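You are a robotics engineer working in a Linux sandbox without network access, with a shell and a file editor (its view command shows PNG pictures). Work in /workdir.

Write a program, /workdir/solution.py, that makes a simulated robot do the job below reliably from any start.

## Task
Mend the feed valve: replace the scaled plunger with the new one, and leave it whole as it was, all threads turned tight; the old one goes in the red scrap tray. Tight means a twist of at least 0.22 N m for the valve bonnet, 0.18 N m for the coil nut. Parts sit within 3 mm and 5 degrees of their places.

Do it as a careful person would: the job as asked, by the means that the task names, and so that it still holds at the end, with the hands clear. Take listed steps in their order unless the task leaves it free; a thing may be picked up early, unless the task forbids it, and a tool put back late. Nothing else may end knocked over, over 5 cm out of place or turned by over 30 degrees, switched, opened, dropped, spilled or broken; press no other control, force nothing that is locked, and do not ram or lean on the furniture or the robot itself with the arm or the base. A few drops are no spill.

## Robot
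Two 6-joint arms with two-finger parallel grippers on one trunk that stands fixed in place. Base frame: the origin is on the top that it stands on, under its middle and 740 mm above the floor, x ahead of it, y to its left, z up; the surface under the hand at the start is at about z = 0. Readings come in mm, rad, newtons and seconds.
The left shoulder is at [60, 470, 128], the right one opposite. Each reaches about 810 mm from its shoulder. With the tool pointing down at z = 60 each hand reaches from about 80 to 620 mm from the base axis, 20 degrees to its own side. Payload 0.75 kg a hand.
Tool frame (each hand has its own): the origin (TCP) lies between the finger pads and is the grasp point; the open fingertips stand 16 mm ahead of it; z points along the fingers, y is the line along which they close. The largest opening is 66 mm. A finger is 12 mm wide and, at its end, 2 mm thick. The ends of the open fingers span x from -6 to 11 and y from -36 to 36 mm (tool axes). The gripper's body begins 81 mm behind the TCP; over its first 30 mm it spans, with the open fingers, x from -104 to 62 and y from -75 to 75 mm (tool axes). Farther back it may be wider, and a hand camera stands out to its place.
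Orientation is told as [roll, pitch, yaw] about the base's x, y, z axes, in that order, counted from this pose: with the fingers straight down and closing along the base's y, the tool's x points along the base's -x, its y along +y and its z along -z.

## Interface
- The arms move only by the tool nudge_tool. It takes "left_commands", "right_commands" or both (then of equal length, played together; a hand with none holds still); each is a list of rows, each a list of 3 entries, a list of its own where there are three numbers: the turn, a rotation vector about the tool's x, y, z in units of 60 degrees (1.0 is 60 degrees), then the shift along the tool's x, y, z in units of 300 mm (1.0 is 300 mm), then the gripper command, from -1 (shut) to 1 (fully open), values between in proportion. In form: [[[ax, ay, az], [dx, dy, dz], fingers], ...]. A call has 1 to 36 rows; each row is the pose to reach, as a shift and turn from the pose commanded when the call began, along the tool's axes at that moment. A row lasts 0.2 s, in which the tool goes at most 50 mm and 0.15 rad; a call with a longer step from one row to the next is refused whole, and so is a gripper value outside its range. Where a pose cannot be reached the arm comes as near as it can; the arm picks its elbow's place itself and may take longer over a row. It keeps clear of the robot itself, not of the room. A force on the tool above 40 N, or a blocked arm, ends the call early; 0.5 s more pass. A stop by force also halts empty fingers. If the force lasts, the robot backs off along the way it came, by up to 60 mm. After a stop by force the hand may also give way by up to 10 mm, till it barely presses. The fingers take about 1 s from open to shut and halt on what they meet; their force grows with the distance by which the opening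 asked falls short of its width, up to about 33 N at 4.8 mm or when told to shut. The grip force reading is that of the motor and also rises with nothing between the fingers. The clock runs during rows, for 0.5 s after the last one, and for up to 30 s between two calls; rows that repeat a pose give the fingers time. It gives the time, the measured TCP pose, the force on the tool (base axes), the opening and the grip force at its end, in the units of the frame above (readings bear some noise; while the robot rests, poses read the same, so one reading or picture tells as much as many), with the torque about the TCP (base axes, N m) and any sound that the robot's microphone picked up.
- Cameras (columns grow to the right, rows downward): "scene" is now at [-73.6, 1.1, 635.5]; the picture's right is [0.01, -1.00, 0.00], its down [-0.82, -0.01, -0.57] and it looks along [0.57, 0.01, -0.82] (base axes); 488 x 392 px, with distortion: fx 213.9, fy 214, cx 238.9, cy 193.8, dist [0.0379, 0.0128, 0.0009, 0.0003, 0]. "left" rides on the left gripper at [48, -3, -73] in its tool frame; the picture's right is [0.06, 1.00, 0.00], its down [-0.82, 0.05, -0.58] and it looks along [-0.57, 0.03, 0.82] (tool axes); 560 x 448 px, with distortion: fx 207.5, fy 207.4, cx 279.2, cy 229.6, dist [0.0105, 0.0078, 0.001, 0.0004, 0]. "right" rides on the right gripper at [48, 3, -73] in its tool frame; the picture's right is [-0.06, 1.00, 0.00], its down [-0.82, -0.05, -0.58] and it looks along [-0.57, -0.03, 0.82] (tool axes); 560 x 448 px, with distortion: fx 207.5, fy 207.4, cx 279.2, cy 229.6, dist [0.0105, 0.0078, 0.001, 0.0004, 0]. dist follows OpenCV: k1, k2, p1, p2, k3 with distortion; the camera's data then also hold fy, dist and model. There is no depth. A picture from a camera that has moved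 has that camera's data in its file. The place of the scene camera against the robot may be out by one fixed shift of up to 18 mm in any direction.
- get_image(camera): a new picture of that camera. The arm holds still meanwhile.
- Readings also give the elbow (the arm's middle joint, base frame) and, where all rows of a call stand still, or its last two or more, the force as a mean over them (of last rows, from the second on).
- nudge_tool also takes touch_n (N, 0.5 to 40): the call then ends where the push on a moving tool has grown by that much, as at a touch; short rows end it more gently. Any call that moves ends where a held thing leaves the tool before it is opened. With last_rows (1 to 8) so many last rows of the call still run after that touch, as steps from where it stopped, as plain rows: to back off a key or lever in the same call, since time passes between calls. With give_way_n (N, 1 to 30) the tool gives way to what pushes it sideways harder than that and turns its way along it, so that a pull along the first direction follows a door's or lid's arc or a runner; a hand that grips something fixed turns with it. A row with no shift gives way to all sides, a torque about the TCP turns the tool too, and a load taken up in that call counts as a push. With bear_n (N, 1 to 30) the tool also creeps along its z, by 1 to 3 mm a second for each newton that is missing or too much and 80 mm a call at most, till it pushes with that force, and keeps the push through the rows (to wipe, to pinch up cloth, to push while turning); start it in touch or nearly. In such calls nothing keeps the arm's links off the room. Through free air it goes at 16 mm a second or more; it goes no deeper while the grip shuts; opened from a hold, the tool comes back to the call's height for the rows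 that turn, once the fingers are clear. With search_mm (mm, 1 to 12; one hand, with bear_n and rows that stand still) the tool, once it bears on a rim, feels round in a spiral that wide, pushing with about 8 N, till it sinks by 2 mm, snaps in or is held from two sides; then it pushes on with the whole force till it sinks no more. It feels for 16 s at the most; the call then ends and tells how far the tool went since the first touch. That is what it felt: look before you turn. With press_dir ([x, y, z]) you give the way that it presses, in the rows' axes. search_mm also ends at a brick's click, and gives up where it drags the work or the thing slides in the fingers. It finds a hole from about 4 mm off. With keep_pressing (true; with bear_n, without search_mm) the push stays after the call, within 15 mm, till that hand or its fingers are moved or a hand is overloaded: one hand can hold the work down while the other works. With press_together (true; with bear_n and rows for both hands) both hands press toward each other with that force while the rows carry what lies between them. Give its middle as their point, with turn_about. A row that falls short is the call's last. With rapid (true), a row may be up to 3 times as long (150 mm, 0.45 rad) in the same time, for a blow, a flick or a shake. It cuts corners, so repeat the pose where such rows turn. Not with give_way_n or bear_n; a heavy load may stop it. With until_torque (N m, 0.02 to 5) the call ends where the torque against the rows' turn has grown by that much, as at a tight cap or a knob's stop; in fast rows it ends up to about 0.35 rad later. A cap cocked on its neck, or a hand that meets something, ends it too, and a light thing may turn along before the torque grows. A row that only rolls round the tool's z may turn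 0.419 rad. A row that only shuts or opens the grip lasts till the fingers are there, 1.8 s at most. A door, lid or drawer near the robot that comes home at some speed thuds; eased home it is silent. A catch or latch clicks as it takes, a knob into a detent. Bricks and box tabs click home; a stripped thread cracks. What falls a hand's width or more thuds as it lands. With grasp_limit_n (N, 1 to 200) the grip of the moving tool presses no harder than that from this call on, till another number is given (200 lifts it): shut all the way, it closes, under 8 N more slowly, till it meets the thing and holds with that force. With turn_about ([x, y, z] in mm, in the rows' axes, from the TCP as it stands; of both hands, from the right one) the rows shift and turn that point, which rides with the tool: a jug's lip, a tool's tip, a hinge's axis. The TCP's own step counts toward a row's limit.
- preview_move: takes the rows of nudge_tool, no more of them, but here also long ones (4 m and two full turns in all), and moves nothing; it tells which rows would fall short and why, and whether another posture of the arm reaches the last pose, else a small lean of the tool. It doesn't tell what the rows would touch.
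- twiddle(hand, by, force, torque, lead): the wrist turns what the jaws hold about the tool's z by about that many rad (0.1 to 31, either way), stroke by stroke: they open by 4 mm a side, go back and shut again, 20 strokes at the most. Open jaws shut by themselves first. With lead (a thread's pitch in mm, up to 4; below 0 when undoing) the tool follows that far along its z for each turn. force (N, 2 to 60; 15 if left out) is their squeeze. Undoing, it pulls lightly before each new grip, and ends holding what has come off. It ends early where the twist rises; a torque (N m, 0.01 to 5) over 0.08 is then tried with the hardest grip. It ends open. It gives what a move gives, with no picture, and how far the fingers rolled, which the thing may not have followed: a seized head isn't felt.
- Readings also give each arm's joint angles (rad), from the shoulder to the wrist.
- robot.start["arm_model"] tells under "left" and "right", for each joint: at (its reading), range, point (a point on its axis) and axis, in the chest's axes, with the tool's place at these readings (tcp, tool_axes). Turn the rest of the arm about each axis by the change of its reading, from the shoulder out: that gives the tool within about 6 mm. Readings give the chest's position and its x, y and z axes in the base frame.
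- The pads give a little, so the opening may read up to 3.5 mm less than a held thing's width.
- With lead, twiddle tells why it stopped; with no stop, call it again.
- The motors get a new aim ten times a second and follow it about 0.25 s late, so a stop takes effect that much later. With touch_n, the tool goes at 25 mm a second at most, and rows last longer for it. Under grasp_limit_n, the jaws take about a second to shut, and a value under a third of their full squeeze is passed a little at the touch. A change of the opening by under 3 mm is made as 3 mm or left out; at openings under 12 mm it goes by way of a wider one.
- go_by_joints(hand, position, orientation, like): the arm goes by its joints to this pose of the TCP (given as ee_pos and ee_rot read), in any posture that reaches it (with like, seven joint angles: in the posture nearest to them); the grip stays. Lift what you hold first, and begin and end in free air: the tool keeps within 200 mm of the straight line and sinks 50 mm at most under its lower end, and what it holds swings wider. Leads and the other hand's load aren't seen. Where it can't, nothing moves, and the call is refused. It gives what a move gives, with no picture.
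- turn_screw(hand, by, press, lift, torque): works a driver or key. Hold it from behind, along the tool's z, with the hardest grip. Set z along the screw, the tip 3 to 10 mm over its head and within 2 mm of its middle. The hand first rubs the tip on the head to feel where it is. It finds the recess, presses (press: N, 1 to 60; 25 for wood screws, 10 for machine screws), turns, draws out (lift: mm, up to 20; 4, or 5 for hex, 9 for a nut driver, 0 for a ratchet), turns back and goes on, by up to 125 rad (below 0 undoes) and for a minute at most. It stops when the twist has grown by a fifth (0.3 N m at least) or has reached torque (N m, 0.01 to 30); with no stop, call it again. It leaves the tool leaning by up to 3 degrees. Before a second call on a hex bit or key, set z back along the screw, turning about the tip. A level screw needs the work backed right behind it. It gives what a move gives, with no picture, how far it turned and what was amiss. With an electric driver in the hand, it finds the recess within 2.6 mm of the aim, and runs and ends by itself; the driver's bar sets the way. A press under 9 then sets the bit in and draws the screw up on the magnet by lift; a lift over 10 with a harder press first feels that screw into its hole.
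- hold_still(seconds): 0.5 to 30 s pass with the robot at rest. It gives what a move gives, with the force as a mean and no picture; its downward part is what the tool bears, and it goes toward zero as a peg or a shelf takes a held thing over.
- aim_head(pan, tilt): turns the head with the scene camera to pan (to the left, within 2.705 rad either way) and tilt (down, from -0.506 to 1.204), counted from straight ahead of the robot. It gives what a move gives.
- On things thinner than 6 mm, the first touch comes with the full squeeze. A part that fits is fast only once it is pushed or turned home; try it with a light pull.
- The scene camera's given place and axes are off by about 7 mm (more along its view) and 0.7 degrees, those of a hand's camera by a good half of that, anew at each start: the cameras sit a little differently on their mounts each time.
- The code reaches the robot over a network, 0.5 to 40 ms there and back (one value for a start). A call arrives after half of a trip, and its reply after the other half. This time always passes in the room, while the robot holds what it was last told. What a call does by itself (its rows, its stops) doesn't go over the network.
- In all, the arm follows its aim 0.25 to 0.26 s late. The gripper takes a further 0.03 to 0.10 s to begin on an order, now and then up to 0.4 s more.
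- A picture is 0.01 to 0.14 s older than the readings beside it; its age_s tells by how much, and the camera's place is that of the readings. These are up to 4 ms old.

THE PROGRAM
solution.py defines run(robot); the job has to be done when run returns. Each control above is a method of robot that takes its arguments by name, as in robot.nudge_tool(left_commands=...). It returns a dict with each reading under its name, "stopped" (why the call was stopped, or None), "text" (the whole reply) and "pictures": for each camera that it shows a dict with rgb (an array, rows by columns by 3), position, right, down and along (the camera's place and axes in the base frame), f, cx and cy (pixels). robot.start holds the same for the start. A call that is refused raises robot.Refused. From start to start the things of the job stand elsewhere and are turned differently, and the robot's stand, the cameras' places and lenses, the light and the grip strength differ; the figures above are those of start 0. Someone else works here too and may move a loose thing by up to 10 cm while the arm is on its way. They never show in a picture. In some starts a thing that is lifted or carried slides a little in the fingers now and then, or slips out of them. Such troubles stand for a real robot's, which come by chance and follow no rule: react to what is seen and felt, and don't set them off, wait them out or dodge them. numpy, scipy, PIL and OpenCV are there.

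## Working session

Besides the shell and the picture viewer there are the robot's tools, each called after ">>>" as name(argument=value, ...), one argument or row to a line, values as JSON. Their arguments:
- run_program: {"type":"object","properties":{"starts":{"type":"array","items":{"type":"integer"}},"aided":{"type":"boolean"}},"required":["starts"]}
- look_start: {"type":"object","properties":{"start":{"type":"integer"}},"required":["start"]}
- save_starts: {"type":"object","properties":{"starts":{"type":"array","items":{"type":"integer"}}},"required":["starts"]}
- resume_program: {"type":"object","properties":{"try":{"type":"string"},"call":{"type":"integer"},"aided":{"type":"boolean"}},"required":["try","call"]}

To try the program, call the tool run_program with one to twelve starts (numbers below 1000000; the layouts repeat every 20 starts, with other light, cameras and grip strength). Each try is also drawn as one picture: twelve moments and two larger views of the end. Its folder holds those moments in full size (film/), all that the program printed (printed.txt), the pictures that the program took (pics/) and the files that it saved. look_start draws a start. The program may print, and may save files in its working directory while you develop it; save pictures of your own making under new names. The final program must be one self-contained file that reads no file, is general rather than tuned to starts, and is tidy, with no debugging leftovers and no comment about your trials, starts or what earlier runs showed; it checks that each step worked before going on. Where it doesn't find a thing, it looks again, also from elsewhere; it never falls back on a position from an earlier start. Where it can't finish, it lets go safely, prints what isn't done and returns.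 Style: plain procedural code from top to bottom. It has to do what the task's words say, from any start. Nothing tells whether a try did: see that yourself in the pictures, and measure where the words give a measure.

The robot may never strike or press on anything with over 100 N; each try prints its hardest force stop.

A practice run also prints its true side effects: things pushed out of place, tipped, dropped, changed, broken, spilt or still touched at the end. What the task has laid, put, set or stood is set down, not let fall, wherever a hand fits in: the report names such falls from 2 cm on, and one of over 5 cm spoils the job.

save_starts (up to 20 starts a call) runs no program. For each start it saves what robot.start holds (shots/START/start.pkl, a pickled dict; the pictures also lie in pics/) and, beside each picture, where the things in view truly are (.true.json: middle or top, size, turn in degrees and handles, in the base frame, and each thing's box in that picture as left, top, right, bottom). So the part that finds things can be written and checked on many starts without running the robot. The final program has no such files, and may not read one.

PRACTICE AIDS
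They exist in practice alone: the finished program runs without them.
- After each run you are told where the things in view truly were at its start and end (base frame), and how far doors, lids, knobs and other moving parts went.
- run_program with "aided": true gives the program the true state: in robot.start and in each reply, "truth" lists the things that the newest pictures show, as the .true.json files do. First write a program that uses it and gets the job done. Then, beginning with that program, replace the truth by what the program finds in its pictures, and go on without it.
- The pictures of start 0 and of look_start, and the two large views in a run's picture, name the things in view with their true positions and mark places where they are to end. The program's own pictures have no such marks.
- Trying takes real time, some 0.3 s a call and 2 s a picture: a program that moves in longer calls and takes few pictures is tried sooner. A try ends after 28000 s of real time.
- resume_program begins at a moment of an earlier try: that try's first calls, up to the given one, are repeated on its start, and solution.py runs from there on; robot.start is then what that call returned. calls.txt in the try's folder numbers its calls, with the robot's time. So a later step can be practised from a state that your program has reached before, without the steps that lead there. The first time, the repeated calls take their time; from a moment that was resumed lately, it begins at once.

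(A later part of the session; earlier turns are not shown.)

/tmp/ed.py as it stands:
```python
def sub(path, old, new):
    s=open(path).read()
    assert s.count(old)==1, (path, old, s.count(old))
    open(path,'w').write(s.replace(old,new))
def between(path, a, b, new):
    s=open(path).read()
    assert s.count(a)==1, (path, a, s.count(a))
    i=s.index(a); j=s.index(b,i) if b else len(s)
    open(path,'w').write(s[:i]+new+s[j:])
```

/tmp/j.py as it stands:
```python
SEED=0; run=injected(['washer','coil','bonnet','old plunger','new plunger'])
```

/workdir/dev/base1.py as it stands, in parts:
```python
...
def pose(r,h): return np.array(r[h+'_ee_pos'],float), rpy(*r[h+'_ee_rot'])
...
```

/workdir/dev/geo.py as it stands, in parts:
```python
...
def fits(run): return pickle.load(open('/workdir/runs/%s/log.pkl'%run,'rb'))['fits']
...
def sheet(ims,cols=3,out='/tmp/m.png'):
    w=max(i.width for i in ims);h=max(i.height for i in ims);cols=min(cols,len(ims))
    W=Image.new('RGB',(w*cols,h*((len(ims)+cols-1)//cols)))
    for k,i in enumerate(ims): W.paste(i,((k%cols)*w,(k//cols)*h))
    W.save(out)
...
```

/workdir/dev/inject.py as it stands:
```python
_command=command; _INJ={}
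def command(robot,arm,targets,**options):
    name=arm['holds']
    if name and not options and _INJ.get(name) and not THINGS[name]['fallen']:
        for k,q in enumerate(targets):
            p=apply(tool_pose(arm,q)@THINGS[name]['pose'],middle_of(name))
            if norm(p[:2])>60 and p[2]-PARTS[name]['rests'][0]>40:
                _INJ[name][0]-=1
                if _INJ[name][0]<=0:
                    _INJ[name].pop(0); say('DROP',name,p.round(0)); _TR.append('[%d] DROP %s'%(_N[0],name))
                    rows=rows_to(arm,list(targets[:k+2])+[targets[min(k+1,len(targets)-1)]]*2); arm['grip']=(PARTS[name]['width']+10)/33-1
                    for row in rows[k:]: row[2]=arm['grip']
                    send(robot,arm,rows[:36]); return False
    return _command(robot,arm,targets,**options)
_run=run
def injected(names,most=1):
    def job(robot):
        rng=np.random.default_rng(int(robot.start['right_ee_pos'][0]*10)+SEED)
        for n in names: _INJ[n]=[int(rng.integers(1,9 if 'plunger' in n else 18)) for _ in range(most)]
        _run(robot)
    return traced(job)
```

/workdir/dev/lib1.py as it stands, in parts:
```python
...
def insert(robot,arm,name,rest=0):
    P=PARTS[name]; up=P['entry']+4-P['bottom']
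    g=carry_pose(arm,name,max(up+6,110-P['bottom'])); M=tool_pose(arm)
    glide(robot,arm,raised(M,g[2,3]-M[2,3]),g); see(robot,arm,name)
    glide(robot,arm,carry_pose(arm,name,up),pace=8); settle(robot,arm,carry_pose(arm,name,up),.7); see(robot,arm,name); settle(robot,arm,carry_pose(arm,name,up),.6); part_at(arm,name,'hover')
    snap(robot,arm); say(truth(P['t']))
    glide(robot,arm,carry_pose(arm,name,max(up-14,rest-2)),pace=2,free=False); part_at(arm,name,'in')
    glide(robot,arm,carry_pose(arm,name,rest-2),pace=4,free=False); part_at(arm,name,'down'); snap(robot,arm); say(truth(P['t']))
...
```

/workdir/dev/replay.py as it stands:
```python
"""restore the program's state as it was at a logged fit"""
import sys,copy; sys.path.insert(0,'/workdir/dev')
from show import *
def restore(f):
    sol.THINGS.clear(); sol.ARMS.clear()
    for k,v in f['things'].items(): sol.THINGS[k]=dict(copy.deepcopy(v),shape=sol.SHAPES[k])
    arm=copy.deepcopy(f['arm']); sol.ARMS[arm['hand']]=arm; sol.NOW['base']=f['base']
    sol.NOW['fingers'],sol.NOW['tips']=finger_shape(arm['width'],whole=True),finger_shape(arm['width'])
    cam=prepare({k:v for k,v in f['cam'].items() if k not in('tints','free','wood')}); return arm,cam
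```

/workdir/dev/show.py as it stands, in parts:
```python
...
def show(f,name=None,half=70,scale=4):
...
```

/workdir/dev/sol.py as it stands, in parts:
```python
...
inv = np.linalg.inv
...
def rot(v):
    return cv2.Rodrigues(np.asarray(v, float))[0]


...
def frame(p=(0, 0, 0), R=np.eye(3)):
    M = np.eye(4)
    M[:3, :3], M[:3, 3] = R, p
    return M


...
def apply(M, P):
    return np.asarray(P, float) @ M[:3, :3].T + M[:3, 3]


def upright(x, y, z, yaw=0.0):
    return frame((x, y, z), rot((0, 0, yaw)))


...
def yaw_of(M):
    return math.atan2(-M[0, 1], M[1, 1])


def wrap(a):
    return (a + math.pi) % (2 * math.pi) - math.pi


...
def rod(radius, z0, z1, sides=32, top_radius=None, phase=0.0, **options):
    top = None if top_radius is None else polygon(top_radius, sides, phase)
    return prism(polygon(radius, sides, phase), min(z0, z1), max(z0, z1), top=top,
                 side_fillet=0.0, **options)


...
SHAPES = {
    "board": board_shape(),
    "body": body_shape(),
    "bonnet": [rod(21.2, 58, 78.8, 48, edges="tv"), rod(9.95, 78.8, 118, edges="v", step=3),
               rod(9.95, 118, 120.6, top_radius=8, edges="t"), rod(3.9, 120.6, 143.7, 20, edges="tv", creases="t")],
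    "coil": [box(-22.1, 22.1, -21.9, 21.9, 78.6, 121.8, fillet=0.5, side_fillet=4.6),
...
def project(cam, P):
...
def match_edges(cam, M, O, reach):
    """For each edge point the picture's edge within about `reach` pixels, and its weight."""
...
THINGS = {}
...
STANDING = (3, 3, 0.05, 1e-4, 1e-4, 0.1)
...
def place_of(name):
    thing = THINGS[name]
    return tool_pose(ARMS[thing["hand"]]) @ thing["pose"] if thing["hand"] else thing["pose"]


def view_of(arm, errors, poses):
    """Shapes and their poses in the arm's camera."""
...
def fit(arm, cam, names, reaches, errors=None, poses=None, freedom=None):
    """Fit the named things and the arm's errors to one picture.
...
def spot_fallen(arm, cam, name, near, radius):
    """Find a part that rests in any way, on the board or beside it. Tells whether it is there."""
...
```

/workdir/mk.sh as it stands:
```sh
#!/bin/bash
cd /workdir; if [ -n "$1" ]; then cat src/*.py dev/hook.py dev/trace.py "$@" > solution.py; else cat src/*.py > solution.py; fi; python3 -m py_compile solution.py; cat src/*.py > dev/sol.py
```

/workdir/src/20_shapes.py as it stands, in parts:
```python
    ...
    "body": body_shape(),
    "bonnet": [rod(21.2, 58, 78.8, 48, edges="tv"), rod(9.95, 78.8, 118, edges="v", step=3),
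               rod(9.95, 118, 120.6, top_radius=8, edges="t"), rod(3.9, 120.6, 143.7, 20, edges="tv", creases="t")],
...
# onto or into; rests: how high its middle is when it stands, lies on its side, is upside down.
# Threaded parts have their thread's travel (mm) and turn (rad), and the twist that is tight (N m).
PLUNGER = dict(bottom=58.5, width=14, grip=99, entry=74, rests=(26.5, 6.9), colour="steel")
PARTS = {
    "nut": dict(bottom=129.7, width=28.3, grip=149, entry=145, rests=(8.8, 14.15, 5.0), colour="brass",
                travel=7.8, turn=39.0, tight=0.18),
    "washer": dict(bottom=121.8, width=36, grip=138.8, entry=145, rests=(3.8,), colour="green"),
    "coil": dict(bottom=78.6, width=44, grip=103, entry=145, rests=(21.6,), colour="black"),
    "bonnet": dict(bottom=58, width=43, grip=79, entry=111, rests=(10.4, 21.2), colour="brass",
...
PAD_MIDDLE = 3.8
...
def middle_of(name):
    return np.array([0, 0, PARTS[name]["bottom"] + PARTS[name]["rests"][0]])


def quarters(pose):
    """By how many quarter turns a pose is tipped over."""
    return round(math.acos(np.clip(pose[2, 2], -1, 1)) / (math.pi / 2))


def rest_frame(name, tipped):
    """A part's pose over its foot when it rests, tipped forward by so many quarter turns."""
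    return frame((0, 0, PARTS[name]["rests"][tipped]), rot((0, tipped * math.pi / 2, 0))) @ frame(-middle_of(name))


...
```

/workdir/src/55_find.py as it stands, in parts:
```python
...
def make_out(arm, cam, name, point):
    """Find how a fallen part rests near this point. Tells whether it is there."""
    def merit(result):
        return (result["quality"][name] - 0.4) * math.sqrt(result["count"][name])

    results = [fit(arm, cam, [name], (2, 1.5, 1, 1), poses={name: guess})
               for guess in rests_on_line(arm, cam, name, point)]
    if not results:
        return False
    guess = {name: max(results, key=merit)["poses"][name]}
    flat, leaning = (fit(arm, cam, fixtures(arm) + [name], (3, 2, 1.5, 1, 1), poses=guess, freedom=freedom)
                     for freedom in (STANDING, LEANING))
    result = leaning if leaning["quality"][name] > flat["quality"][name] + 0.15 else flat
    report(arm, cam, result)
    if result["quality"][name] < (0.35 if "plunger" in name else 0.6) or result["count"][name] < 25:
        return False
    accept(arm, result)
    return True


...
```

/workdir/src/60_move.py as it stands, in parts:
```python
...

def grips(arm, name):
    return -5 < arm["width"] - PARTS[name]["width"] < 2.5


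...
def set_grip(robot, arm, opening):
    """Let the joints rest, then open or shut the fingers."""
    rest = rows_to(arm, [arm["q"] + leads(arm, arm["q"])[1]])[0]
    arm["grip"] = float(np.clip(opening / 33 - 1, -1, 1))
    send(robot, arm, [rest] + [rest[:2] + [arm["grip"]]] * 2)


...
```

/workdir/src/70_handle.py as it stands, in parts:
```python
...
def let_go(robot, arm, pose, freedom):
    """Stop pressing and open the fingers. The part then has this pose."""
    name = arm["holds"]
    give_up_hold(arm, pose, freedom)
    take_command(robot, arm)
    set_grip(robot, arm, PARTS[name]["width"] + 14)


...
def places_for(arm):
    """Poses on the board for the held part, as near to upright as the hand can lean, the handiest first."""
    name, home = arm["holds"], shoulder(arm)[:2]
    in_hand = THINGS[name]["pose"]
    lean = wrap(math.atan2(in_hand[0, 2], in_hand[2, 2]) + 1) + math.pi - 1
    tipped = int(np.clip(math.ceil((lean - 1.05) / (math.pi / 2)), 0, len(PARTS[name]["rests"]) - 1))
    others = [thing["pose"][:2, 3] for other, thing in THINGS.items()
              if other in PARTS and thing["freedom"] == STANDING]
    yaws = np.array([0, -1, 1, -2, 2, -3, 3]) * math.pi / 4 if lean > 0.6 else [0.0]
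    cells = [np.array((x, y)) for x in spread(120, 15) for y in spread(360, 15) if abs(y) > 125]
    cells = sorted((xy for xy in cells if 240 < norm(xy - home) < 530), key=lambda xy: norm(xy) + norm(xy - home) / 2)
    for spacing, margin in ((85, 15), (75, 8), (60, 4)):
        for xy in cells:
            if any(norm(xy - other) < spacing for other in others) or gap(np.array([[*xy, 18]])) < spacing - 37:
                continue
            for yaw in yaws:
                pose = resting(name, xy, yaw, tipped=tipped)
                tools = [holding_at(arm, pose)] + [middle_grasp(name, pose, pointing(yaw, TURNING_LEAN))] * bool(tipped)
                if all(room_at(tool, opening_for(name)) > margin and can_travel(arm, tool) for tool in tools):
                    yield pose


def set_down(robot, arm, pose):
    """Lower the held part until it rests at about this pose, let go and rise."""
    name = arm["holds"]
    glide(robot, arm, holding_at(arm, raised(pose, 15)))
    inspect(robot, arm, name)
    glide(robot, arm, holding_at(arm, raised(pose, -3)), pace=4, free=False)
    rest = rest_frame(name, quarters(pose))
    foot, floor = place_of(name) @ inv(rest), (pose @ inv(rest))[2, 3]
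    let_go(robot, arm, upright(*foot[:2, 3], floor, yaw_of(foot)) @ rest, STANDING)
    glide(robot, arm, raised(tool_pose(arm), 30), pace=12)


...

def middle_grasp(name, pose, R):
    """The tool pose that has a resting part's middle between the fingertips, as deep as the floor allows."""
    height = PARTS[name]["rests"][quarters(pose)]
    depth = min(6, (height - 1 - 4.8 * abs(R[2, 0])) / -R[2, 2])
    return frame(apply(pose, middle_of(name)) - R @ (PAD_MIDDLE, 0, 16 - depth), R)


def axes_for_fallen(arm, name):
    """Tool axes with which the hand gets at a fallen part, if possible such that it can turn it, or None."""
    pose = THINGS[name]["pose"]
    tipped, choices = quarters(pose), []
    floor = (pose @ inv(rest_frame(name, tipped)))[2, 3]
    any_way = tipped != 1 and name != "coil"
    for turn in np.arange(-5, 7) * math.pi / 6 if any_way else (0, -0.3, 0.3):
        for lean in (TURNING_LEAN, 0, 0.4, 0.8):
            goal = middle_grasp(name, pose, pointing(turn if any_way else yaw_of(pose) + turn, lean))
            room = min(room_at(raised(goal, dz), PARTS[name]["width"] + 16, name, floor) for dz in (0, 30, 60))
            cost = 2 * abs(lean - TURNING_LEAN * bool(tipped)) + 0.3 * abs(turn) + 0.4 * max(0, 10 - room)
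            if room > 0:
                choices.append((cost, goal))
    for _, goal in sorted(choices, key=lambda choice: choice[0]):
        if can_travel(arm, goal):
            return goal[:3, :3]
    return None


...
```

>>> run_program(
  starts=[2,3],
)

```text
start 2: the program ran to its end; ended at 661 s after 350 calls; force stops 0; side effects: none; picture: runs/041_start2/film.png
truly, at the start (base frame, mm): new plunger middle [260.0, -250.0, 38.0], turned 125.0 degrees; valve coil middle [360.0, -20.0, 101.0], turned -90.0 degrees; coil washer middle [355.0, -20.0, 126.0], turned -90.0 degrees; valve bonnet middle [355.0, -20.0, 102.0], turned -90.0 degrees; coil nut middle [355.0, -20.0, 137.0], turned -90.0 degrees; red scrap tray top [405.0, 190.0, 16.0], turned -180.0 degrees; feed valve body middle [355.0, -20.0, 43.0], turned -90.0 degrees; red scrap tray middle [405.0, 190.0, 26.0], turned -90.0 degrees; valve kit board middle [355.0, -20.0, 14.0], turned -90.0 degrees; valve leaflet middle [637.0, 195.0, 133.0], turned -90.0 degrees; red plug middle [224.0, 438.0, 7.0], turned -90.0 degrees; red lead middle [381.0, 450.0, 3.0]
truly, at the end (base frame, mm): new plunger middle [260.0, -250.0, 38.0], turned 125.0 degrees; valve coil middle [479.0, -169.0, 34.0], turned -90.0 degrees; coil washer middle [370.0, -245.0, 16.0], turned -72.0 degrees; valve bonnet middle [378.0, -153.0, 26.0], turned 112.0 degrees; coil nut middle [400.0, -166.0, 19.0], turned 128.0 degrees; scaled plunger middle [354.0, -21.0, 84.0], turned -90.0 degrees; red scrap tray top [405.0, 190.0, 16.0], turned -180.0 degrees; feed valve body middle [354.0, -21.0, 43.0], turned -90.0 degrees; valve kit board middle [355.0, -20.0, 14.0], turned -90.0 degrees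; red plug middle [224.0, 438.0, 7.0], turned -90.0 degrees; red plug middle [224.0, 462.0, 7.0], turned -90.0 degrees; yellow plug middle [224.0, 485.0, 7.0], turned -90.0 degrees; yellow plug middle [224.0, 509.0, 7.0], turned -90.0 degrees; green plug middle [224.0, 532.0, 7.0], turned -90.0 degrees; red lead middle [381.0, 450.0, 3.0]; red scrap tray middle [405.0, 190.0, 26.0], turned -90.0 degrees
[117] DROP washer [  6. -68. 182.]
the washer has slipped out; looking for it
[164] DROP coil [  90. -115.  201.]
  [165] heard: thud
the coil has slipped out; looking for it
  [191] STOPPED stopped in row 6 (right hand): the held thing left the tool; the commanded pose is now the measured one
the coil has slipped out; looking for it
[268] DROP bonnet [ -8. -97. 153.]
the bonnet has slipped out; looking for it
Stopping: the bonnet is lost or out of reach
[343] FAILED at []
Not done: take off the bonnet; put the old plunger in the scrap tray; put in the new plunger; refit the bonnet; refit the coil; refit the washer; refit the nut

start 3: the program ran to its end; ended at 457 s after 270 calls; force stops 0; side effects: none; picture: runs/041_start3/film.png
truly, at the start (base frame, mm): new plunger middle [299.0, -128.0, 38.0], turned -34.0 degrees; valve coil middle [360.0, -20.0, 101.0], turned -90.0 degrees; coil washer middle [355.0, -20.0, 126.0], turned -90.0 degrees; valve bonnet middle [355.0, -20.0, 102.0], turned -90.0 degrees; coil nut middle [355.0, -20.0, 137.0], turned -90.0 degrees; red scrap tray top [405.0, 190.0, 16.0], turned -180.0 degrees; feed valve body middle [355.0, -20.0, 43.0], turned -90.0 degrees; valve kit board middle [355.0, -20.0, 14.0], turned -90.0 degrees; red scrap tray middle [405.0, 190.0, 26.0], turned -90.0 degrees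; valve leaflet middle [637.0, 195.0, 133.0], turned -90.0 degrees; red plug middle [224.0, 438.0, 7.0], turned -90.0 degrees
truly, at the end (base frame, mm): new plunger middle [299.0, -128.0, 38.0], turned -34.0 degrees; valve coil middle [315.0, -260.0, 34.0], turned -90.0 degrees; coil washer middle [236.0, -215.0, 16.0], turned 145.0 degrees; valve bonnet middle [278.0, -355.0, 27.0], turned 29.0 degrees; coil nut middle [400.0, -170.0, 19.0], turned 124.0 degrees; scaled plunger middle [354.0, -20.0, 84.0], turned -90.0 degrees; red scrap tray top [405.0, 190.0, 16.0], turned -180.0 degrees; blue work t-shirt middle [358.0, -558.0, 48.0], its own corners (two of the hem, then the upper outer ends) [[349.0, -465.0, 9.0], [377.0, -568.0, 6.0], [228.0, -477.0, 16.0], [417.0, -489.0, 5.0]], the middle of its top edge [326.0, -667.0, 9.0], 12% lying open; white laundry tote middle [335.0, -566.0, 38.0], turned -180.0 degrees; red plug middle [224.0, 438.0, 7.0], turned -90.0 degrees; red plug middle [224.0, 462.0, 7.0], turned -90.0 degrees; yellow plug middle [224.0, 485.0, 7.0], turned -90.0 degrees; red scrap tray middle [405.0, 190.0, 26.0], turned -90.0 degrees; yellow plug middle [224.0, 509.0, 7.0], turned -90.0 degrees; red lead middle [381.0, 451.0, 3.0]; green plug middle [224.0, 532.0, 7.0], turned -90.0 degrees
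[108] DROP washer [-33. -58. 181.]
the washer has slipped out; looking for it
[166] DROP coil [ -46. -239.  175.]
  [167] heard: thud
the coil has slipped out; looking for it
[242] DROP bonnet [-115. -279.  142.]
  [243] heard: thud
the bonnet has slipped out; looking for it
Stopping: the bonnet is lost or out of reach
[264] FAILED at []
Not done: take off the bonnet; put the old plunger in the scrap tray; put in the new plunger; refit the bonnet; refit the coil; refit the washer; refit the nut
```

```bash
cd /workdir && sed -n '/DROP washer/,$p' runs/041_start2/trace.txt | grep -v "settle\|take_bearings\|check_on\|withdraw" | cut -c1-175 | awk 'NR<=62'
```

```text
[117] DROP washer
[118] > find_again r washer
[119] > retrieve r washer
[119] > search r washer
[121] make_out r washer = True boa 0.78 bod 0.86 bon 0.84 coi 0.93 was 1.00 k0 yaw 1 mid [  -2.  -144.6   15.7] ax [ 0. -0.  1.]
[121] > pick_up_fallen r washer
[122] axes yaw 0.52 lean 0.00
[124] make_out r washer = True boa 0.82 was 0.98 k0 yaw 1 mid [  -2.  -144.7   15.7] ax [0.1  0.06 0.99]
[126] make_out r washer = True boa 0.79 was 0.91 k0 yaw 2 mid [  -2.5 -145.    15.8] ax [-0. -0.  1.]
[130] inspect r+washer washer = True boa 0.72 was 0.89 at [  -2.7 -146.2   12. ] tilt [-0.2  0.2] inhand [ 3.7 -0.2 -0.1]
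[130] take_hold r washer = True 33.8
[130] > park r+washer
[132] is_bare r+washer = True [  15. -225.]
[132] > set_down r+washer
[134] inspect r+washer washer = True boa 1.00 was 0.95 at [  15.7 -225.    27.1] tilt [-0.  0.] inhand [ 3.7 -0.3  0.2]
[138] > pick_up r washer
[141] spot r washer = True boa 0.79 was 1.00 at [  16.  -226.3   12. ] tilt [0. 0.]
[143] inspect r washer = True boa 1.00 was 0.95 at [  15.8 -226.1   12. ] tilt [0. 0.]
[146] inspect r+washer washer = True boa 1.00 was 0.95 at [  15.5 -227.    12. ] tilt [0.  0.2] inhand [ 3.7 -0.2  0.3]
[146] take_hold r washer = True 33.4
[148] is_bare r+washer = True [  15. -225.]
[148] > set_down r+washer
[150] inspect r+washer washer = True boa 1.00 was 0.95 at [  14.5 -224.7   23.8] tilt [0. 0.] inhand [ 3.8 -0.2  3.2]
[154] > take_off r coil
[157] inspect r coil = True boa 0.90 bod 0.90 bon 0.85 coi 0.98 at [-0.4 -0.2 79. ] tilt [-0.1 -0. ]
[159] inspect r coil = True boa 0.90 bod 0.86 bon 0.61 coi 0.97 at [-0.4 -0.2 78.8] tilt [-0.1 -0. ]
[161] inspect r+coil coil = True boa 0.88 bod 0.92 bon 0.71 coi 0.98 at [-0.6 -0.5 79. ] tilt [-0.3  0.1] inhand [ 4.3 -0.2 -0.7]
[161] take_hold r coil = True 43.4
[164] inspect r+coil coil = True boa 0.75 bod 0.81 bon 0.91 coi 0.99 at [  0.   -0.8 154.2] tilt [0.3 0.3] inhand [ 4.2 -0.2 -0.7]
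[164] DROP coil
[165] > find_again r coil
[166] > retrieve r coil
[166] > search r coil
[168] make_out r coil = True boa 0.99 coi 0.77 k0 yaw 0 mid [ 75.2 -93.5  33.6] ax [0. 0. 1.]
[168] > pick_up_fallen r coil
[169] axes yaw 0.00 lean 0.00
[171] make_out r coil = True boa 0.89 bod 0.86 bon 0.83 coi 1.00 k0 yaw 0 mid [ 74.8 -93.1  33.6] ax [-0.  0.  1.]
[173] make_out r coil = True boa 0.90 bod 1.00 coi 1.00 k0 yaw 0 mid [ 74.8 -92.9  33.5] ax [-0.  0.  1.]
[175] inspect r+coil coil = True boa 0.87 bod 0.96 coi 0.97 at [ 75.1 -93.3  11.9] tilt [-0.3  0.1] inhand [ 3.4 -0.2  6.5]
[175] take_hold r coil = True 43.4
[175] > park r+coil
[177] is_bare r+coil = True [ 120. -150.]
[177] > set_down r+coil
[179] inspect r+coil coil = True coi 1.00 at [ 120.  -150.3   25.9] tilt [-0.1  0.1] inhand [ 3.4 -0.2  6.5]
[183] > pick_up r coil
[186] spot r coil = True boa 0.88 coi 1.00 at [ 120.  -149.4   12. ] tilt [-0.  0.]
[188] inspect r coil = True coi 1.00 at [ 119.9 -150.1   12. ] tilt [-0.  0.]
[190] inspect r+coil coil = True coi 0.99 at [ 119.4 -150.1   11.5] tilt [-0.1 -0. ] inhand [ 4.7 -0.3  0.3]
[190] take_hold r coil = True 43.4
[192] > find_again r coil
[193] > retrieve r coil
[193] > search r coil
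[195] make_out r coil = True boa 1.00 coi 0.88 k0 yaw 5 mid [ 122.1 -146.5   33.5] ax [ 0. -0.  1.]
[195] > pick_up_fallen r coil
[196] axes yaw 0.09 lean 0.00
[198] make_out r coil = True boa 0.94 coi 1.00 k0 yaw 5 mid [ 121.9 -146.9   33.6] ax [0. 0. 1.]
[200] make_out r coil = True coi 1.00 k0 yaw 6 mid [ 121.7 -147.    33.5] ax [-0.  0.  1.]
[202] inspect r+coil coil = True coi 1.00 at [ 121.6 -146.9   12.1] tilt [-0.2  0.1] inhand [ 4.7 -0.2  7.4]
[202] take_hold r coil = True 43.4
[202] > park r+coil
[204] is_bare r+coil = True [ 120. -150.]
[204] > set_down r+coil
```

```bash
cd /workdir && sed -n '/DROP bonnet/,$p' runs/041_start2/trace.txt | grep -v "settle\|take_bearings\|check_on\|withdraw" | cut -c1-175 | head -24; sed -n '/DROP bonnet/,$p' runs/041_start3/trace.txt | grep -v "settle\|take_bearings\|check_on\|withdraw" | cut -c1-175 | head -20
```

```text
[268] DROP bonnet
[269] > find_again r bonnet
[270] > retrieve r bonnet
[270] > search r bonnet
[272] make_out r bonnet = False boa 0.81 bod 0.81 bon 0.56 k0 yaw -0 mid [ -11.9 -123.4   22.4] ax [0. 0. 1.]
[272] make_out r bonnet = False boa 0.81 bod 0.81 bon 0.47 k0 yaw -0 mid [ -11.9 -123.4   22.4] ax [0. 0. 1.]
[272] make_out r bonnet = False boa 0.81 bod 0.80 bon 0.38 k0 yaw -0 mid [ -11.9 -123.4   22.4] ax [0. 0. 1.]
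[272] make_out r bonnet = False boa 0.81 bod 0.81 bon 0.39 k0 yaw -0 mid [ -11.9 -123.4   22.4] ax [0. 0. 1.]
[274] make_out r bonnet = False boa 0.89 bod 0.81 bon 0.39 k0 yaw -0 mid [ -11.9 -123.4   22.4] ax [0. 0. 1.]
[274] make_out r bonnet = False boa 0.89 bod 0.82 bon 0.36 k0 yaw -0 mid [ -11.9 -123.4   22.4] ax [0. 0. 1.]
[274] make_out r bonnet = False boa 0.89 bod 0.81 bon 0.30 k0 yaw -0 mid [ -11.9 -123.4   22.4] ax [0. 0. 1.]
[274] make_out r bonnet = False boa 0.89 bod 0.81 bon 0.30 k0 yaw -0 mid [ -11.9 -123.4   22.4] ax [0. 0. 1.]
[276] make_out r bonnet = False boa 0.94 bod 0.82 bon 0.44 k0 yaw -0 mid [ -11.9 -123.4   22.4] ax [0. 0. 1.]
[276] make_out r bonnet = True boa 0.94 bod 0.82 bon 0.70 k1 yaw -142 mid [  50.2 -114.1   34.1] ax [-0.78 -0.61 -0.13]
[276] > pick_up_fallen r bonnet
[277] axes yaw -2.78 lean -0.63
[280] make_out r bonnet = False boa 0.97 bod 0.78 bon 0.45 k1 yaw -142 mid [  50.2 -114.1   34.1] ax [-0.78 -0.61 -0.13]
[280] > search r bonnet
[283] make_out r bonnet = False boa 0.92 bod 0.85 bon 0.52 k1 yaw -142 mid [  50.2 -114.1   34.1] ax [-0.78 -0.61 -0.13]
[283] make_out r bonnet = False boa 0.92 bod 0.85 bon 0.29 k1 yaw -142 mid [  50.2 -114.1   34.1] ax [-0.78 -0.61 -0.13]
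[283] make_out r bonnet = False boa 0.92 bod 0.84 bon 0.34 k1 yaw -142 mid [  50.2 -114.1   34.1] ax [-0.78 -0.61 -0.13]
[283] make_out r bonnet = False boa 0.92 bod 0.85 bon 0.28 k1 yaw -142 mid [  50.2 -114.1   34.1] ax [-0.78 -0.61 -0.13]
[285] make_out r bonnet = False boa 0.94 bod 0.79 bon 0.42 k1 yaw -142 mid [  50.2 -114.1   34.1] ax [-0.78 -0.61 -0.13]
[285] make_out r bonnet = True boa 0.94 bod 0.78 bon 0.61 k1 yaw -141 mid [  50.4 -113.8   33.2] ax [-0.78 -0.63  0.  ]
[242] DROP bonnet
[243] > find_again r bonnet
[244] > retrieve r bonnet
[244] > search r bonnet
[246] make_out r bonnet = False boa 0.93 bon 0.32 k0 yaw -0 mid [-119.5 -283.3   22.4] ax [0. 0. 1.]
[246] make_out r bonnet = False boa 0.93 bon 0.38 k0 yaw -0 mid [-119.5 -283.3   22.4] ax [0. 0. 1.]
[246] make_out r bonnet = False boa 0.93 bon 0.39 k0 yaw -0 mid [-119.5 -283.3   22.4] ax [0. 0. 1.]
[246] make_out r bonnet = False boa 0.93 bon 0.28 k0 yaw -0 mid [-119.5 -283.3   22.4] ax [0. 0. 1.]
[248] make_out r bonnet = False boa 0.89 bod 0.73 bon 0.34 k0 yaw -0 mid [-119.5 -283.3   22.4] ax [0. 0. 1.]
[248] make_out r bonnet = False boa 0.89 bod 0.74 bon 0.20 k0 yaw -0 mid [-119.5 -283.3   22.4] ax [0. 0. 1.]
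[248] make_out r bonnet = False boa 0.91 bod 0.74 bon 0.21 k0 yaw -0 mid [-119.5 -283.3   22.4] ax [0. 0. 1.]
[248] make_out r bonnet = False boa 0.90 bod 0.75 bon 0.23 k0 yaw -0 mid [-119.5 -283.3   22.4] ax [0. 0. 1.]
[250] make_out r bonnet = False boa 0.98 bon 0.43 k0 yaw -0 mid [-119.5 -283.3   22.4] ax [0. 0. 1.]
[250] make_out r bonnet = False boa 0.98 bon 0.31 k0 yaw -0 mid [-119.5 -283.3   22.4] ax [0. 0. 1.]
[250] make_out r bonnet = False boa 0.98 bon 0.41 k0 yaw -0 mid [-119.5 -283.3   22.4] ax [0. 0. 1.]
[252] make_out r bonnet = False boa 0.87 bod 0.69 bon 0.65 k0 yaw -0 mid [-119.5 -283.3   22.4] ax [0. 0. 1.]
[254] make_out r bonnet = False boa 1.00 bon 0.39 k0 yaw -0 mid [-119.5 -283.3   22.4] ax [0. 0. 1.]
[254] make_out r bonnet = False boa 1.00 bon 0.27 k0 yaw -0 mid [-119.5 -283.3   22.4] ax [0. 0. 1.]
[254] make_out r bonnet = False boa 1.00 bon 0.29 k0 yaw -0 mid [-119.5 -283.3   22.4] ax [0. 0. 1.]
[254] make_out r bonnet = False boa 1.00 bon 0.35 k0 yaw -0 mid [-119.5 -283.3   22.4] ax [0. 0. 1.]
```

```bash
cd /workdir && grep -n "middle_of\|\"width\"\]\|rests" src/*.py | cut -c1-190
```

```text
src/20_shapes.py:123:# onto or into; rests: how high its middle is when it stands, lies on its side, is upside down.
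src/20_shapes.py:125:PLUNGER = dict(bottom=58.5, width=14, grip=99, entry=74, rests=(26.5, 6.9), colour="steel")
src/20_shapes.py:127:    "nut": dict(bottom=129.7, width=28.3, grip=149, entry=145, rests=(8.8, 14.15, 5.0), colour="brass",
src/20_shapes.py:129:    "washer": dict(bottom=121.8, width=36, grip=138.8, entry=145, rests=(3.8,), colour="green"),
src/20_shapes.py:130:    "coil": dict(bottom=78.6, width=44, grip=103, entry=145, rests=(21.6,), colour="black"),
src/20_shapes.py:131:    "bonnet": dict(bottom=58, width=43, grip=79, entry=111, rests=(10.4, 21.2), colour="brass",
src/20_shapes.py:150:def middle_of(name):
src/20_shapes.py:151:    return np.array([0, 0, PARTS[name]["bottom"] + PARTS[name]["rests"][0]])
src/20_shapes.py:160:    """A part's pose over its foot when it rests, tipped forward by so many quarter turns."""
src/20_shapes.py:161:    return frame((0, 0, PARTS[name]["rests"][tipped]), rot((0, tipped * math.pi / 2, 0))) @ frame(-middle_of(name))
src/40_arm.py:28:        arm["width"] = reply[hand + "_grip_width"]
src/50_look.py:128:    NOW["fingers"], NOW["tips"] = finger_shape(arm["width"], whole=True), finger_shape(arm["width"])
src/55_find.py:28:    y = arm["width"] / 2 - 1.5
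src/55_find.py:112:def rests_on_line(arm, cam, name, point):
src/55_find.py:115:    for tipped, height in enumerate(PARTS[name]["rests"]):
src/55_find.py:131:    """Find how a fallen part rests near this point. Tells whether it is there."""
src/55_find.py:136:               for guess in rests_on_line(arm, cam, name, point)]
src/55_find.py:151:    """Find a part that rests in any way, on the board or beside it. Tells whether it is there."""
src/55_find.py:162:    inside, share = ring_mean(values, seen, 0, 0.45 * PARTS[name]["width"])
src/60_move.py:58:    return -5 < arm["width"] - PARTS[name]["width"] < 2.5
src/60_move.py:203:    low = apply(pose, hand_points(arm["width"]))[:, 2].min()
src/70_handle.py:113:    return min(66, PARTS[name]["width"] + 20)
src/70_handle.py:136:    x, _, z = apply(pose, middle_of(name))
src/70_handle.py:137:    return frame((x, 0, z), rot((0, math.atan2(pose[0, 2], pose[2, 2]), 0))) @ frame(-middle_of(name))
src/70_handle.py:158:    set_grip(robot, arm, PARTS[name]["width"] + 14)
src/70_handle.py:194:    tipped = int(np.clip(math.ceil((lean - 1.05) / (math.pi / 2)), 0, len(PARTS[name]["rests"]) - 1))
src/70_handle.py:212:    """Lower the held part until it rests at about this pose, let go and rise."""
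src/70_handle.py:227:        xy = apply(pose, middle_of(name))[:2]
src/70_handle.py:239:    return (abs(apply(inv(THINGS["tray"]["pose"]) @ place_of(name), middle_of(name))) < (47, 62, 50)).all()
src/70_handle.py:269:    height = PARTS[name]["rests"][quarters(pose)]
src/70_handle.py:271:    return frame(apply(pose, middle_of(name)) - R @ (PAD_MIDDLE, 0, 16 - depth), R)
src/70_handle.py:283:            room = min(room_at(raised(goal, dz), PARTS[name]["width"] + 16, name, floor) for dz in (0, 30, 60))
src/70_handle.py:294:    """Take a fallen part. Tells whether that worked; two looks on the way make sure of how it rests."""
src/70_handle.py:296:    set_grip(robot, arm, PARTS[name]["width"] + 16)
src/70_handle.py:303:        middle = apply(before, middle_of(name))
src/70_handle.py:307:        if abs(turn) > 0.4 or norm(apply(thing["pose"], middle_of(name)) - middle) > 15:
src/70_handle.py:320:    near, seen = apply(thing["pose"], middle_of(name))[:2], False
src/80_job.py:48:    set_grip(robot, arm, min(66, PARTS[name]["width"] + 16))
src/80_job.py:68:        set_grip(robot, arm, part["width"] + 14)
src/80_job.py:84:    set_grip(robot, arm, PARTS[name]["width"] + 14)
src/80_job.py:96:    """Turn the part out until it only rests on the end of its thread."""
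src/80_job.py:130:    """Take a part off the valve. One that rests on the end of its thread is first tried without turning."""
src/80_job.py:227:    """Turn the part, which rests on the start of its thread, down and tight."""
src/80_job.py:259:    last, yaw = apply(thing["pose"], middle_of(name))[:2], yaw_of(thing["pose"])
src/80_job.py:338:            set_grip(robot, arm, min(66, arm["width"] + 14))
```

```bash
cd /workdir && cat > /tmp/e7.py <<'E'
import sys; sys.path.insert(0,'/tmp')
from ed import *
S='src/20_shapes.py'; H='src/70_handle.py'; M='src/60_move.py'
sub(S,'''rests=(10.4, 21.2), colour="brass",
                   travel=6.0,''','''rests=(10.4, 23.2), colour="brass",
                   slope=0.26, neck=(100, 20), travel=6.0,''')
sub(S,'''# Threaded parts have''','''# The bonnet lies with its top end sloping down, and is then taken by its neck (height, width).
# Threaded parts have''')
sub(S,'''    return frame((0, 0, PARTS[name]["rests"][tipped]), rot((0, tipped * math.pi / 2, 0))) @ frame(-middle_of(name))''',
'''    angle = tipped * (math.pi / 2 + PARTS[name].get("slope", 0))
    return frame((0, 0, PARTS[name]["rests"][tipped]), rot((0, angle, 0))) @ frame(-middle_of(name))''')
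sub(S,'''def quarters(pose):''','''def handle_of(name):
    """The point by which a fallen part is taken."""
    return np.array([0, 0, PARTS[name]["neck"][0]]) if "neck" in PARTS[name] else middle_of(name)


def quarters(pose):''')
sub(M,'''def grips(arm, name):
    return -5 < arm["width"] - PARTS[name]["width"] < 2.5
''','''def width_of(name):
    """A part's width where the fingers take it."""
    part = PARTS[name]
    return part["neck"][1] if "neck" in part and THINGS[name]["fallen"] else part["width"]


def grips(arm, name):
    return -5 < arm["width"] - width_of(name) < 2.5
''')
sub(H,'''min(66, PARTS[name]["width"] + 20)''','''min(66, width_of(name) + 20)''')
sub(H,'''    x, _, z = apply(pose, middle_of(name))
    return frame((x, 0, z), rot((0, math.atan2(pose[0, 2], pose[2, 2]), 0))) @ frame(-middle_of(name))''','''    x, _, z = apply(pose, handle_of(name))
    return frame((x, 0, z), rot((0, math.atan2(pose[0, 2], pose[2, 2]), 0))) @ frame(-handle_of(name))''')
sub(H,'''    set_grip(robot, arm, PARTS[name]["width"] + 14)''','''    set_grip(robot, arm, width_of(name) + 14)''')
sub(H,'''    lean = wrap(math.atan2(in_hand[0, 2], in_hand[2, 2]) + 1) + math.pi - 1
''','''    lean = wrap(math.atan2(in_hand[0, 2], in_hand[2, 2]) + 1) + math.pi - 1
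''')
sub(H,'''math.ceil((lean - 1.05) / (math.pi / 2))''','''math.ceil((lean - most) / (math.pi / 2))''')
sub(H,'''    in_hand = THINGS[name]["pose"]
''','''    in_hand, most = THINGS[name]["pose"], 1.05 + PARTS[name].get("slope", 0)
''')
between(H,'def middle_grasp','def axes_for_fallen','''def floor_of(name, pose):
    return (pose @ inv(rest_frame(name, quarters(pose))))[2, 3]


def fallen_grasp(name, pose, R):
    """The tool pose that has a fallen part between the fingertips, as deep as the floor allows."""
    handle = apply(pose, handle_of(name))
    depth = min(6, (handle[2] - floor_of(name, pose) - 1 - 4.8 * abs(R[2, 0])) / -R[2, 2])
    return frame(handle - R @ (PAD_MIDDLE, 0, 16 - depth), R)


''')
s=open(H).read().replace('middle_grasp','fallen_grasp').replace('PARTS[name]["width"] + 16','width_of(name) + 16'); open(H,'w').write(s)
sub(H,'''    tipped, choices = quarters(pose), []
    floor = (pose @ inv(rest_frame(name, tipped)))[2, 3]
''','''    tipped, floor, choices = quarters(pose), floor_of(name, pose), []
''')
sub(H,'''    foot, floor = place_of(name) @ inv(rest), (pose @ inv(rest))[2, 3]
    let_go(robot, arm, upright(*foot[:2, 3], floor, yaw_of(foot)) @ rest, STANDING)''','''    foot = place_of(name) @ inv(rest)
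    let_go(robot, arm, upright(*foot[:2, 3], floor_of(name, pose), yaw_of(foot)) @ rest, STANDING)''')
E
python3 /tmp/e7.py; ./mk.sh; cat dev/t_fallen.py
```

```text
import sys,time,glob; sys.path.insert(0,'/workdir/dev')
from replay import *
def test(run,ns=None,names=('nut',)):
    F=fits(run); done=set()
    for f in F:
        name=list(f['quality'])[-1]
        if name not in names or f['n'] in done: continue
        t=f['things'][name]
        if t['freedom']!=sol.STANDING or (ns and f['n'] not in ns): continue
        done.add(f['n'])
        arm,cam=restore(f); ref=f['poses'][name]; arm['errors']=f['errors']
        for th in sol.THINGS.values(): th.setdefault('fallen',False)
        if 'tray' not in sol.THINGS: sol.add_thing('tray',upright(50,210,0),sol.STANDING)
        m=apply(ref,middle_of(name)); sol.THINGS[name]['pose']=ref
        t0=time.time(); best={}
        for g in sol.rests_on_line(arm,cam,name,m+(3,-2,0)):
            r=sol.fit(arm,cam,[name],(2,1.5,1,1),poses={name:g}); k=quarters(g)
            v=((r['quality'][name]-0.4)*np.sqrt(r['count'][name]),r['quality'][name],r['count'][name])
            best[k]=max(best.get(k,(-9,)),v)
        t1=time.time()
        ok=sol.spot_fallen(arm,cam,name,m[:2],300); P=sol.THINGS[name]['pose']
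        print(run,f['n'],name,'d%.0f'%norm(f['view'][name][:3,3]+f['view'][name][:3,:3]@middle_of(name)),' | '.join('%d: %.1f q%.2f n%d'%(k,*v) for k,v in best.items()),'->',ok,quarters(P),(apply(P,middle_of(name))-m).round(1),'%.1fs %.1fs'%(t1-t0,time.time()-t1))
if __name__=='__main__':
    for r in sys.argv[2:]: test(r,names=sys.argv[1].split(','))
```

```bash
cd /workdir && cat > dev/t_lying.py <<'E'
import sys,time,glob; sys.path.insert(0,'/workdir/dev')
from replay import *
run,name,n0,n1=sys.argv[1],sys.argv[2],int(sys.argv[3]),int(sys.argv[4])
F=fits(run); done=set(); ims=[]
for f in F:
    if not n0<=f['n']<=n1 or f['n'] in done or list(f['quality'])[-1]!=name: continue
    done.add(f['n']); arm,cam=restore(f); last=[]
    sol.report=lambda a,c,r: last.append(r)
    near=apply(sol.THINGS[name]['pose'],middle_of(name))[:2]
    t=time.time(); ok=sol.spot_fallen(arm,cam,name,near,300); P=sol.THINGS[name]['pose']
    print(f['n'],ok,['%.2f/%d'%(r['quality'][name],r['count'][name]) for r in last],quarters(P),apply(P,middle_of(name)).round(1),P[:3,2].round(2),'%.1fs'%(time.time()-t))
    if last and len(ims)<12:
        r=last[-1] if ok else max(last,key=lambda r:r['quality'][name]); view=sol.view_of(arm,r['errors'],r['poses'])
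        g=dict(f,view={k:v[1] for k,v in view.items()},quality=r['quality'],dots={k:np.c_[project(cam,apply(view[k][1],O[:,:3])),r['misses'][k],r['matches'][k][2]] for k,O in r['outlines'].items()})
        ims.append(show(g,name,60,2.5)[0])
sheet(ims,4)
E
python3 dev/t_lying.py 041_start3 bonnet 243 270; python3 dev/t_lying.py 041_start2 bonnet 270 296
```

```text
246 False ['0.59/89', '0.60/89', '0.57/89', '0.36/89'] 0 [-119.5 -283.3   22.4] [0. 0. 1.] 3.1s
248 True ['0.70/94'] 1 [ -89.8 -306.    35.2] [ 0.42 -0.87 -0.26] 1.0s
250 True ['0.63/112'] 1 [ -90.2 -306.1   35.2] [ 0.42 -0.87 -0.26] 1.1s
252 False ['0.48/19'] 0 [-119.5 -283.3   22.4] [0. 0. 1.] 0.9s
254 True ['0.72/108'] 1 [ -89.9 -305.9   35.1] [ 0.37 -0.89 -0.26] 1.0s
256 True ['0.67/97'] 1 [ -90.4 -305.4   35.1] [ 0.38 -0.89 -0.26] 1.2s
258 True ['0.73/90'] 1 [ -89.2 -306.    35.1] [ 0.42 -0.87 -0.26] 1.0s
262 False ['0.61/16', '0.80/13', '0.29/52', '0.36/49'] 0 [-119.5 -283.3   22.4] [0. 0. 1.] 3.4s
264 True ['0.63/111'] 1 [ -90.2 -306.1   35.2] [ 0.43 -0.87 -0.26] 1.2s
272 True ['0.64/113'] 1 [  50.2 -114.3   35.1] [-0.77 -0.58 -0.26] 1.0s
274 True ['0.62/107'] 1 [  49.8 -114.9   35.1] [-0.78 -0.58 -0.26] 0.9s
276 False ['0.49/115', '0.55/111', '0.35/98', '0.49/115'] 0 [ -11.9 -123.4   22.4] [0. 0. 1.] 3.1s
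280 True ['0.73/105'] 1 [  49.4 -115.1   35.2] [-0.78 -0.57 -0.26] 1.3s
283 True ['0.60/107', '0.32/72', '0.65/107'] 1 [  49.9 -115.1   35.1] [-0.79 -0.56 -0.26] 3.4s
285 True ['0.49/115', '0.65/114'] 1 [  49.4 -114.9   35.1] [-0.77 -0.58 -0.26] 2.3s
289 True ['0.70/104'] 1 [  49.4 -114.9   35.2] [-0.78 -0.58 -0.26] 1.3s
292 False ['0.53/115', '0.55/109', '0.32/98', '0.53/115'] 1 [  50.4 -113.8   33.2] [-0.78 -0.63  0.  ] 3.6s
```

View /tmp/m.png

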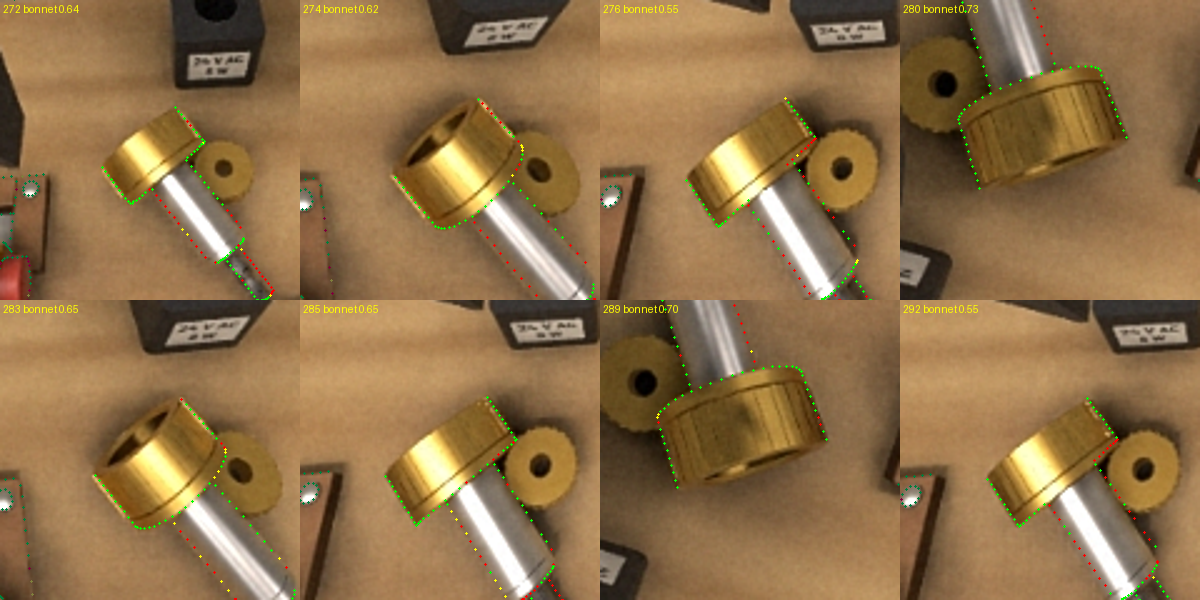

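```bash
cd /workdir && cat > /tmp/t.py <<'E'
import sys,time; sys.path.insert(0,'/workdir/dev')
from replay import *
old=sol.SHAPES['bonnet']; new=[rod(21.2,58,78.8,48)]+old[1:]
for run in ('038_start38','034_start22'):
  F=fits(run)
  for f in F:
    if list(f['quality'])[-1]!='bonnet' : continue
    out=[]
    for S in (old,new):
        sol.SHAPES['bonnet']=S
        arm,cam=restore(f)
        r=sol.fit(arm,cam,list(f['quality']),(2,1.5,1,1),f['errors'],{'bonnet':f['poses']['bonnet']})
        out.append((r['quality']['bonnet'],r['count']['bonnet'],apply(r['poses']['bonnet'],(0,0,58))))
    print(f['n'],'%.2f/%d'%out[0][:2],'%.2f/%d'%out[1][:2],(out[1][2]-out[0][2]).round(1),end=' | ')
  print()
E
python3 /tmp/t.py
```

```text
137 0.76/111 0.73/128 [-0. -0. -0.] | 139 0.77/118 0.74/134 [-0. -0.  0.] | 169 0.72/116 0.72/134 [-0. -0.  0.] | 172 0.77/109 0.76/126 [-0.   0.  -0.1] | 175 0.84/109 0.79/126 [-0.1  0.  -0. ] | 179 0.81/109 0.77/126 [-0.1 -0.  -0. ] | 241 0.69/110 0.78/128 [1. 0. 0.] | 243 0.77/116 0.77/133 [0.3 0.1 0. ] | 247 0.81/107 0.83/124 [-0.2 -0.  -0. ] | 249 0.88/108 0.82/125 [-0.1 -0.  -0. ] | 251 0.80/108 0.78/125 [-0. -0.  0.] | 254 0.82/108 0.80/125 [-0.  0. -0.] | 260 0.81/107 0.79/124 [ 0. -0.  0.] | 306 0.70/112 0.67/129 [-0. -0.  0.] | 
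147 0.75/112 0.69/129 [-0.  0. -0.] | 150 0.68/99 0.63/115 [-0.1 -0.  -0. ] | 181 0.69/95 0.64/112 [-0.1  0.  -0. ] | 185 0.76/87 0.71/104 [ 0.1 -0.   0. ] | 188 0.88/87 0.81/104 [-0. -0. -0.] | 192 0.82/87 0.74/104 [-0. -0. -0.] | 248 0.57/112 0.60/128 [ 0.1  0.1 -0. ] | 250 0.57/105 0.65/119 [ 0.5 -0.1  0. ] | 253 0.80/83 0.79/100 [-0.1 -0.  -0. ] | 255 0.83/85 0.78/102 [-0.1 -0.  -0. ] | 257 0.85/85 0.79/102 [-0. -0.  0.] | 264 0.92/85 0.82/102 [-0. -0. -0.] | 269 0.84/85 0.80/102 [0.1 0.  0. ] | 323 0.68/96 0.65/113 [-0. -0.  0.] | 
```

```bash
cd /workdir && cat > /tmp/t.py <<'E'
import sys,time,collections; sys.path.insert(0,'/workdir/dev')
from replay import *
old=sol.SHAPES['bonnet']; sol.SHAPES['bonnet']=[rod(21.2,58,78.8,48)]+old[1:]
D=collections.defaultdict(list)
for run in ('038_start38','034_start22','034_start21','034_start20','034_start23','034_start9'):
  for f in fits(run):
    if list(f['quality'])[-1]!='bonnet' : continue
    arm,cam=restore(f); t=f['things']['bonnet']; ctx='hand' if t['hand'] else 'board' if t['freedom']==STANDING else 'valve'
    r=sol.fit(arm,cam,list(f['quality']),(2,1.5,1,1),f['errors'],{'bonnet':f['poses']['bonnet']})
    M=sol.view_of(arm,r['errors'],r['poses'])['bonnet'][1]; O=r['outlines']['bonnet']
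    tg,n,w=sol.match_edges(cam,M,O,2); P=apply(M,O[:,:3]); d=((tg-project(cam,P))*n).sum(1)*P[:,2]/cam['f']
    for o,dd,ww,m,w1 in zip(O,d,w,r['misses']['bonnet'],r['matches']['bonnet'][2]): D[(int(o[9]),'tbv'[int(o[12])],ctx)].append((dd,ww,(abs(m)<.8)*w1))
for k in sorted(D):
    a=np.array(D[k]); print(k,len(a),'q %.2f'%a[:,2].mean(),'w %.2f'%a[:,1].mean(),np.percentile(a[:,0],[10,25,50,75,90]).round(2))
E
python3 /tmp/t.py
```

```text
(0, 'b', 'board') 194 q 0.83 w 0.94 [-0.5  -0.29 -0.13  0.03  0.17]
(0, 'b', 'hand') 776 q 0.57 w 0.82 [-0.66 -0.48 -0.24  0.08  0.39]
(0, 'b', 'valve') 396 q 0.55 w 0.79 [-0.44 -0.05  0.17  0.5   0.99]
(0, 't', 'board') 256 q 0.80 w 0.86 [-0.18  0.05  0.22  0.36  0.52]
(0, 't', 'hand') 624 q 0.79 w 0.89 [-0.42 -0.24 -0.09  0.04  0.22]
(0, 't', 'valve') 509 q 0.85 w 0.90 [-0.28 -0.13  0.03  0.15  0.3 ]
(0, 'v', 'board') 240 q 0.81 w 0.94 [-0.17  0.05  0.25  0.42  0.57]
(0, 'v', 'hand') 960 q 0.86 w 0.93 [-0.22 -0.03  0.07  0.21  0.39]
(0, 'v', 'valve') 480 q 0.64 w 0.87 [-0.56 -0.25  0.1   0.42  0.72]
(1, 'v', 'board') 312 q 0.77 w 0.84 [-0.39 -0.06  0.04  0.14  0.26]
(1, 'v', 'hand') 1248 q 0.96 w 0.97 [-0.1  -0.04  0.    0.05  0.1 ]
(1, 'v', 'valve') 624 q 0.88 w 0.92 [-0.16 -0.01  0.07  0.15  0.24]
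(2, 't', 'board') 37 q 0.19 w 0.96 [0.28 0.52 0.6  0.69 0.74]
(2, 't', 'hand') 299 q 0.60 w 0.71 [-0.09 -0.03  0.04  0.21  0.51]
(2, 't', 'valve') 110 q 0.55 w 0.80 [0.08 0.18 0.39 0.51 0.61]
(3, 't', 'board') 215 q 0.63 w 0.78 [-0.46 -0.23 -0.06  0.02  0.26]
(3, 't', 'hand') 654 q 0.44 w 0.54 [-0.33 -0.09  0.    0.1   0.24]
(3, 't', 'valve') 331 q 0.60 w 0.73 [-0.44 -0.24 -0.06  0.01  0.24]
(3, 'v', 'board') 288 q 0.68 w 0.89 [-0.84 -0.39 -0.1   0.02  0.1 ]
(3, 'v', 'hand') 1120 q 0.81 w 0.90 [-0.42 -0.23 -0.1  -0.    0.07]
(3, 'v', 'valve') 568 q 0.72 w 0.89 [-0.89 -0.36 -0.07  0.05  0.13]
```

```bash
cd /workdir && sed -i 's/rod(21.2, 58, 78.8, 48, edges="tv")/rod(21.2, 58, 78.8, 48)/' src/20_shapes.py && sed -i 's/else 0.6) or result/else 0.55) or result/' src/55_find.py && echo "SEED=1; run=injected(['bonnet','old plunger','new plunger'])" > /tmp/j.py; ./mk.sh dev/inject.py /tmp/j.py
```

```text
(no output)
```

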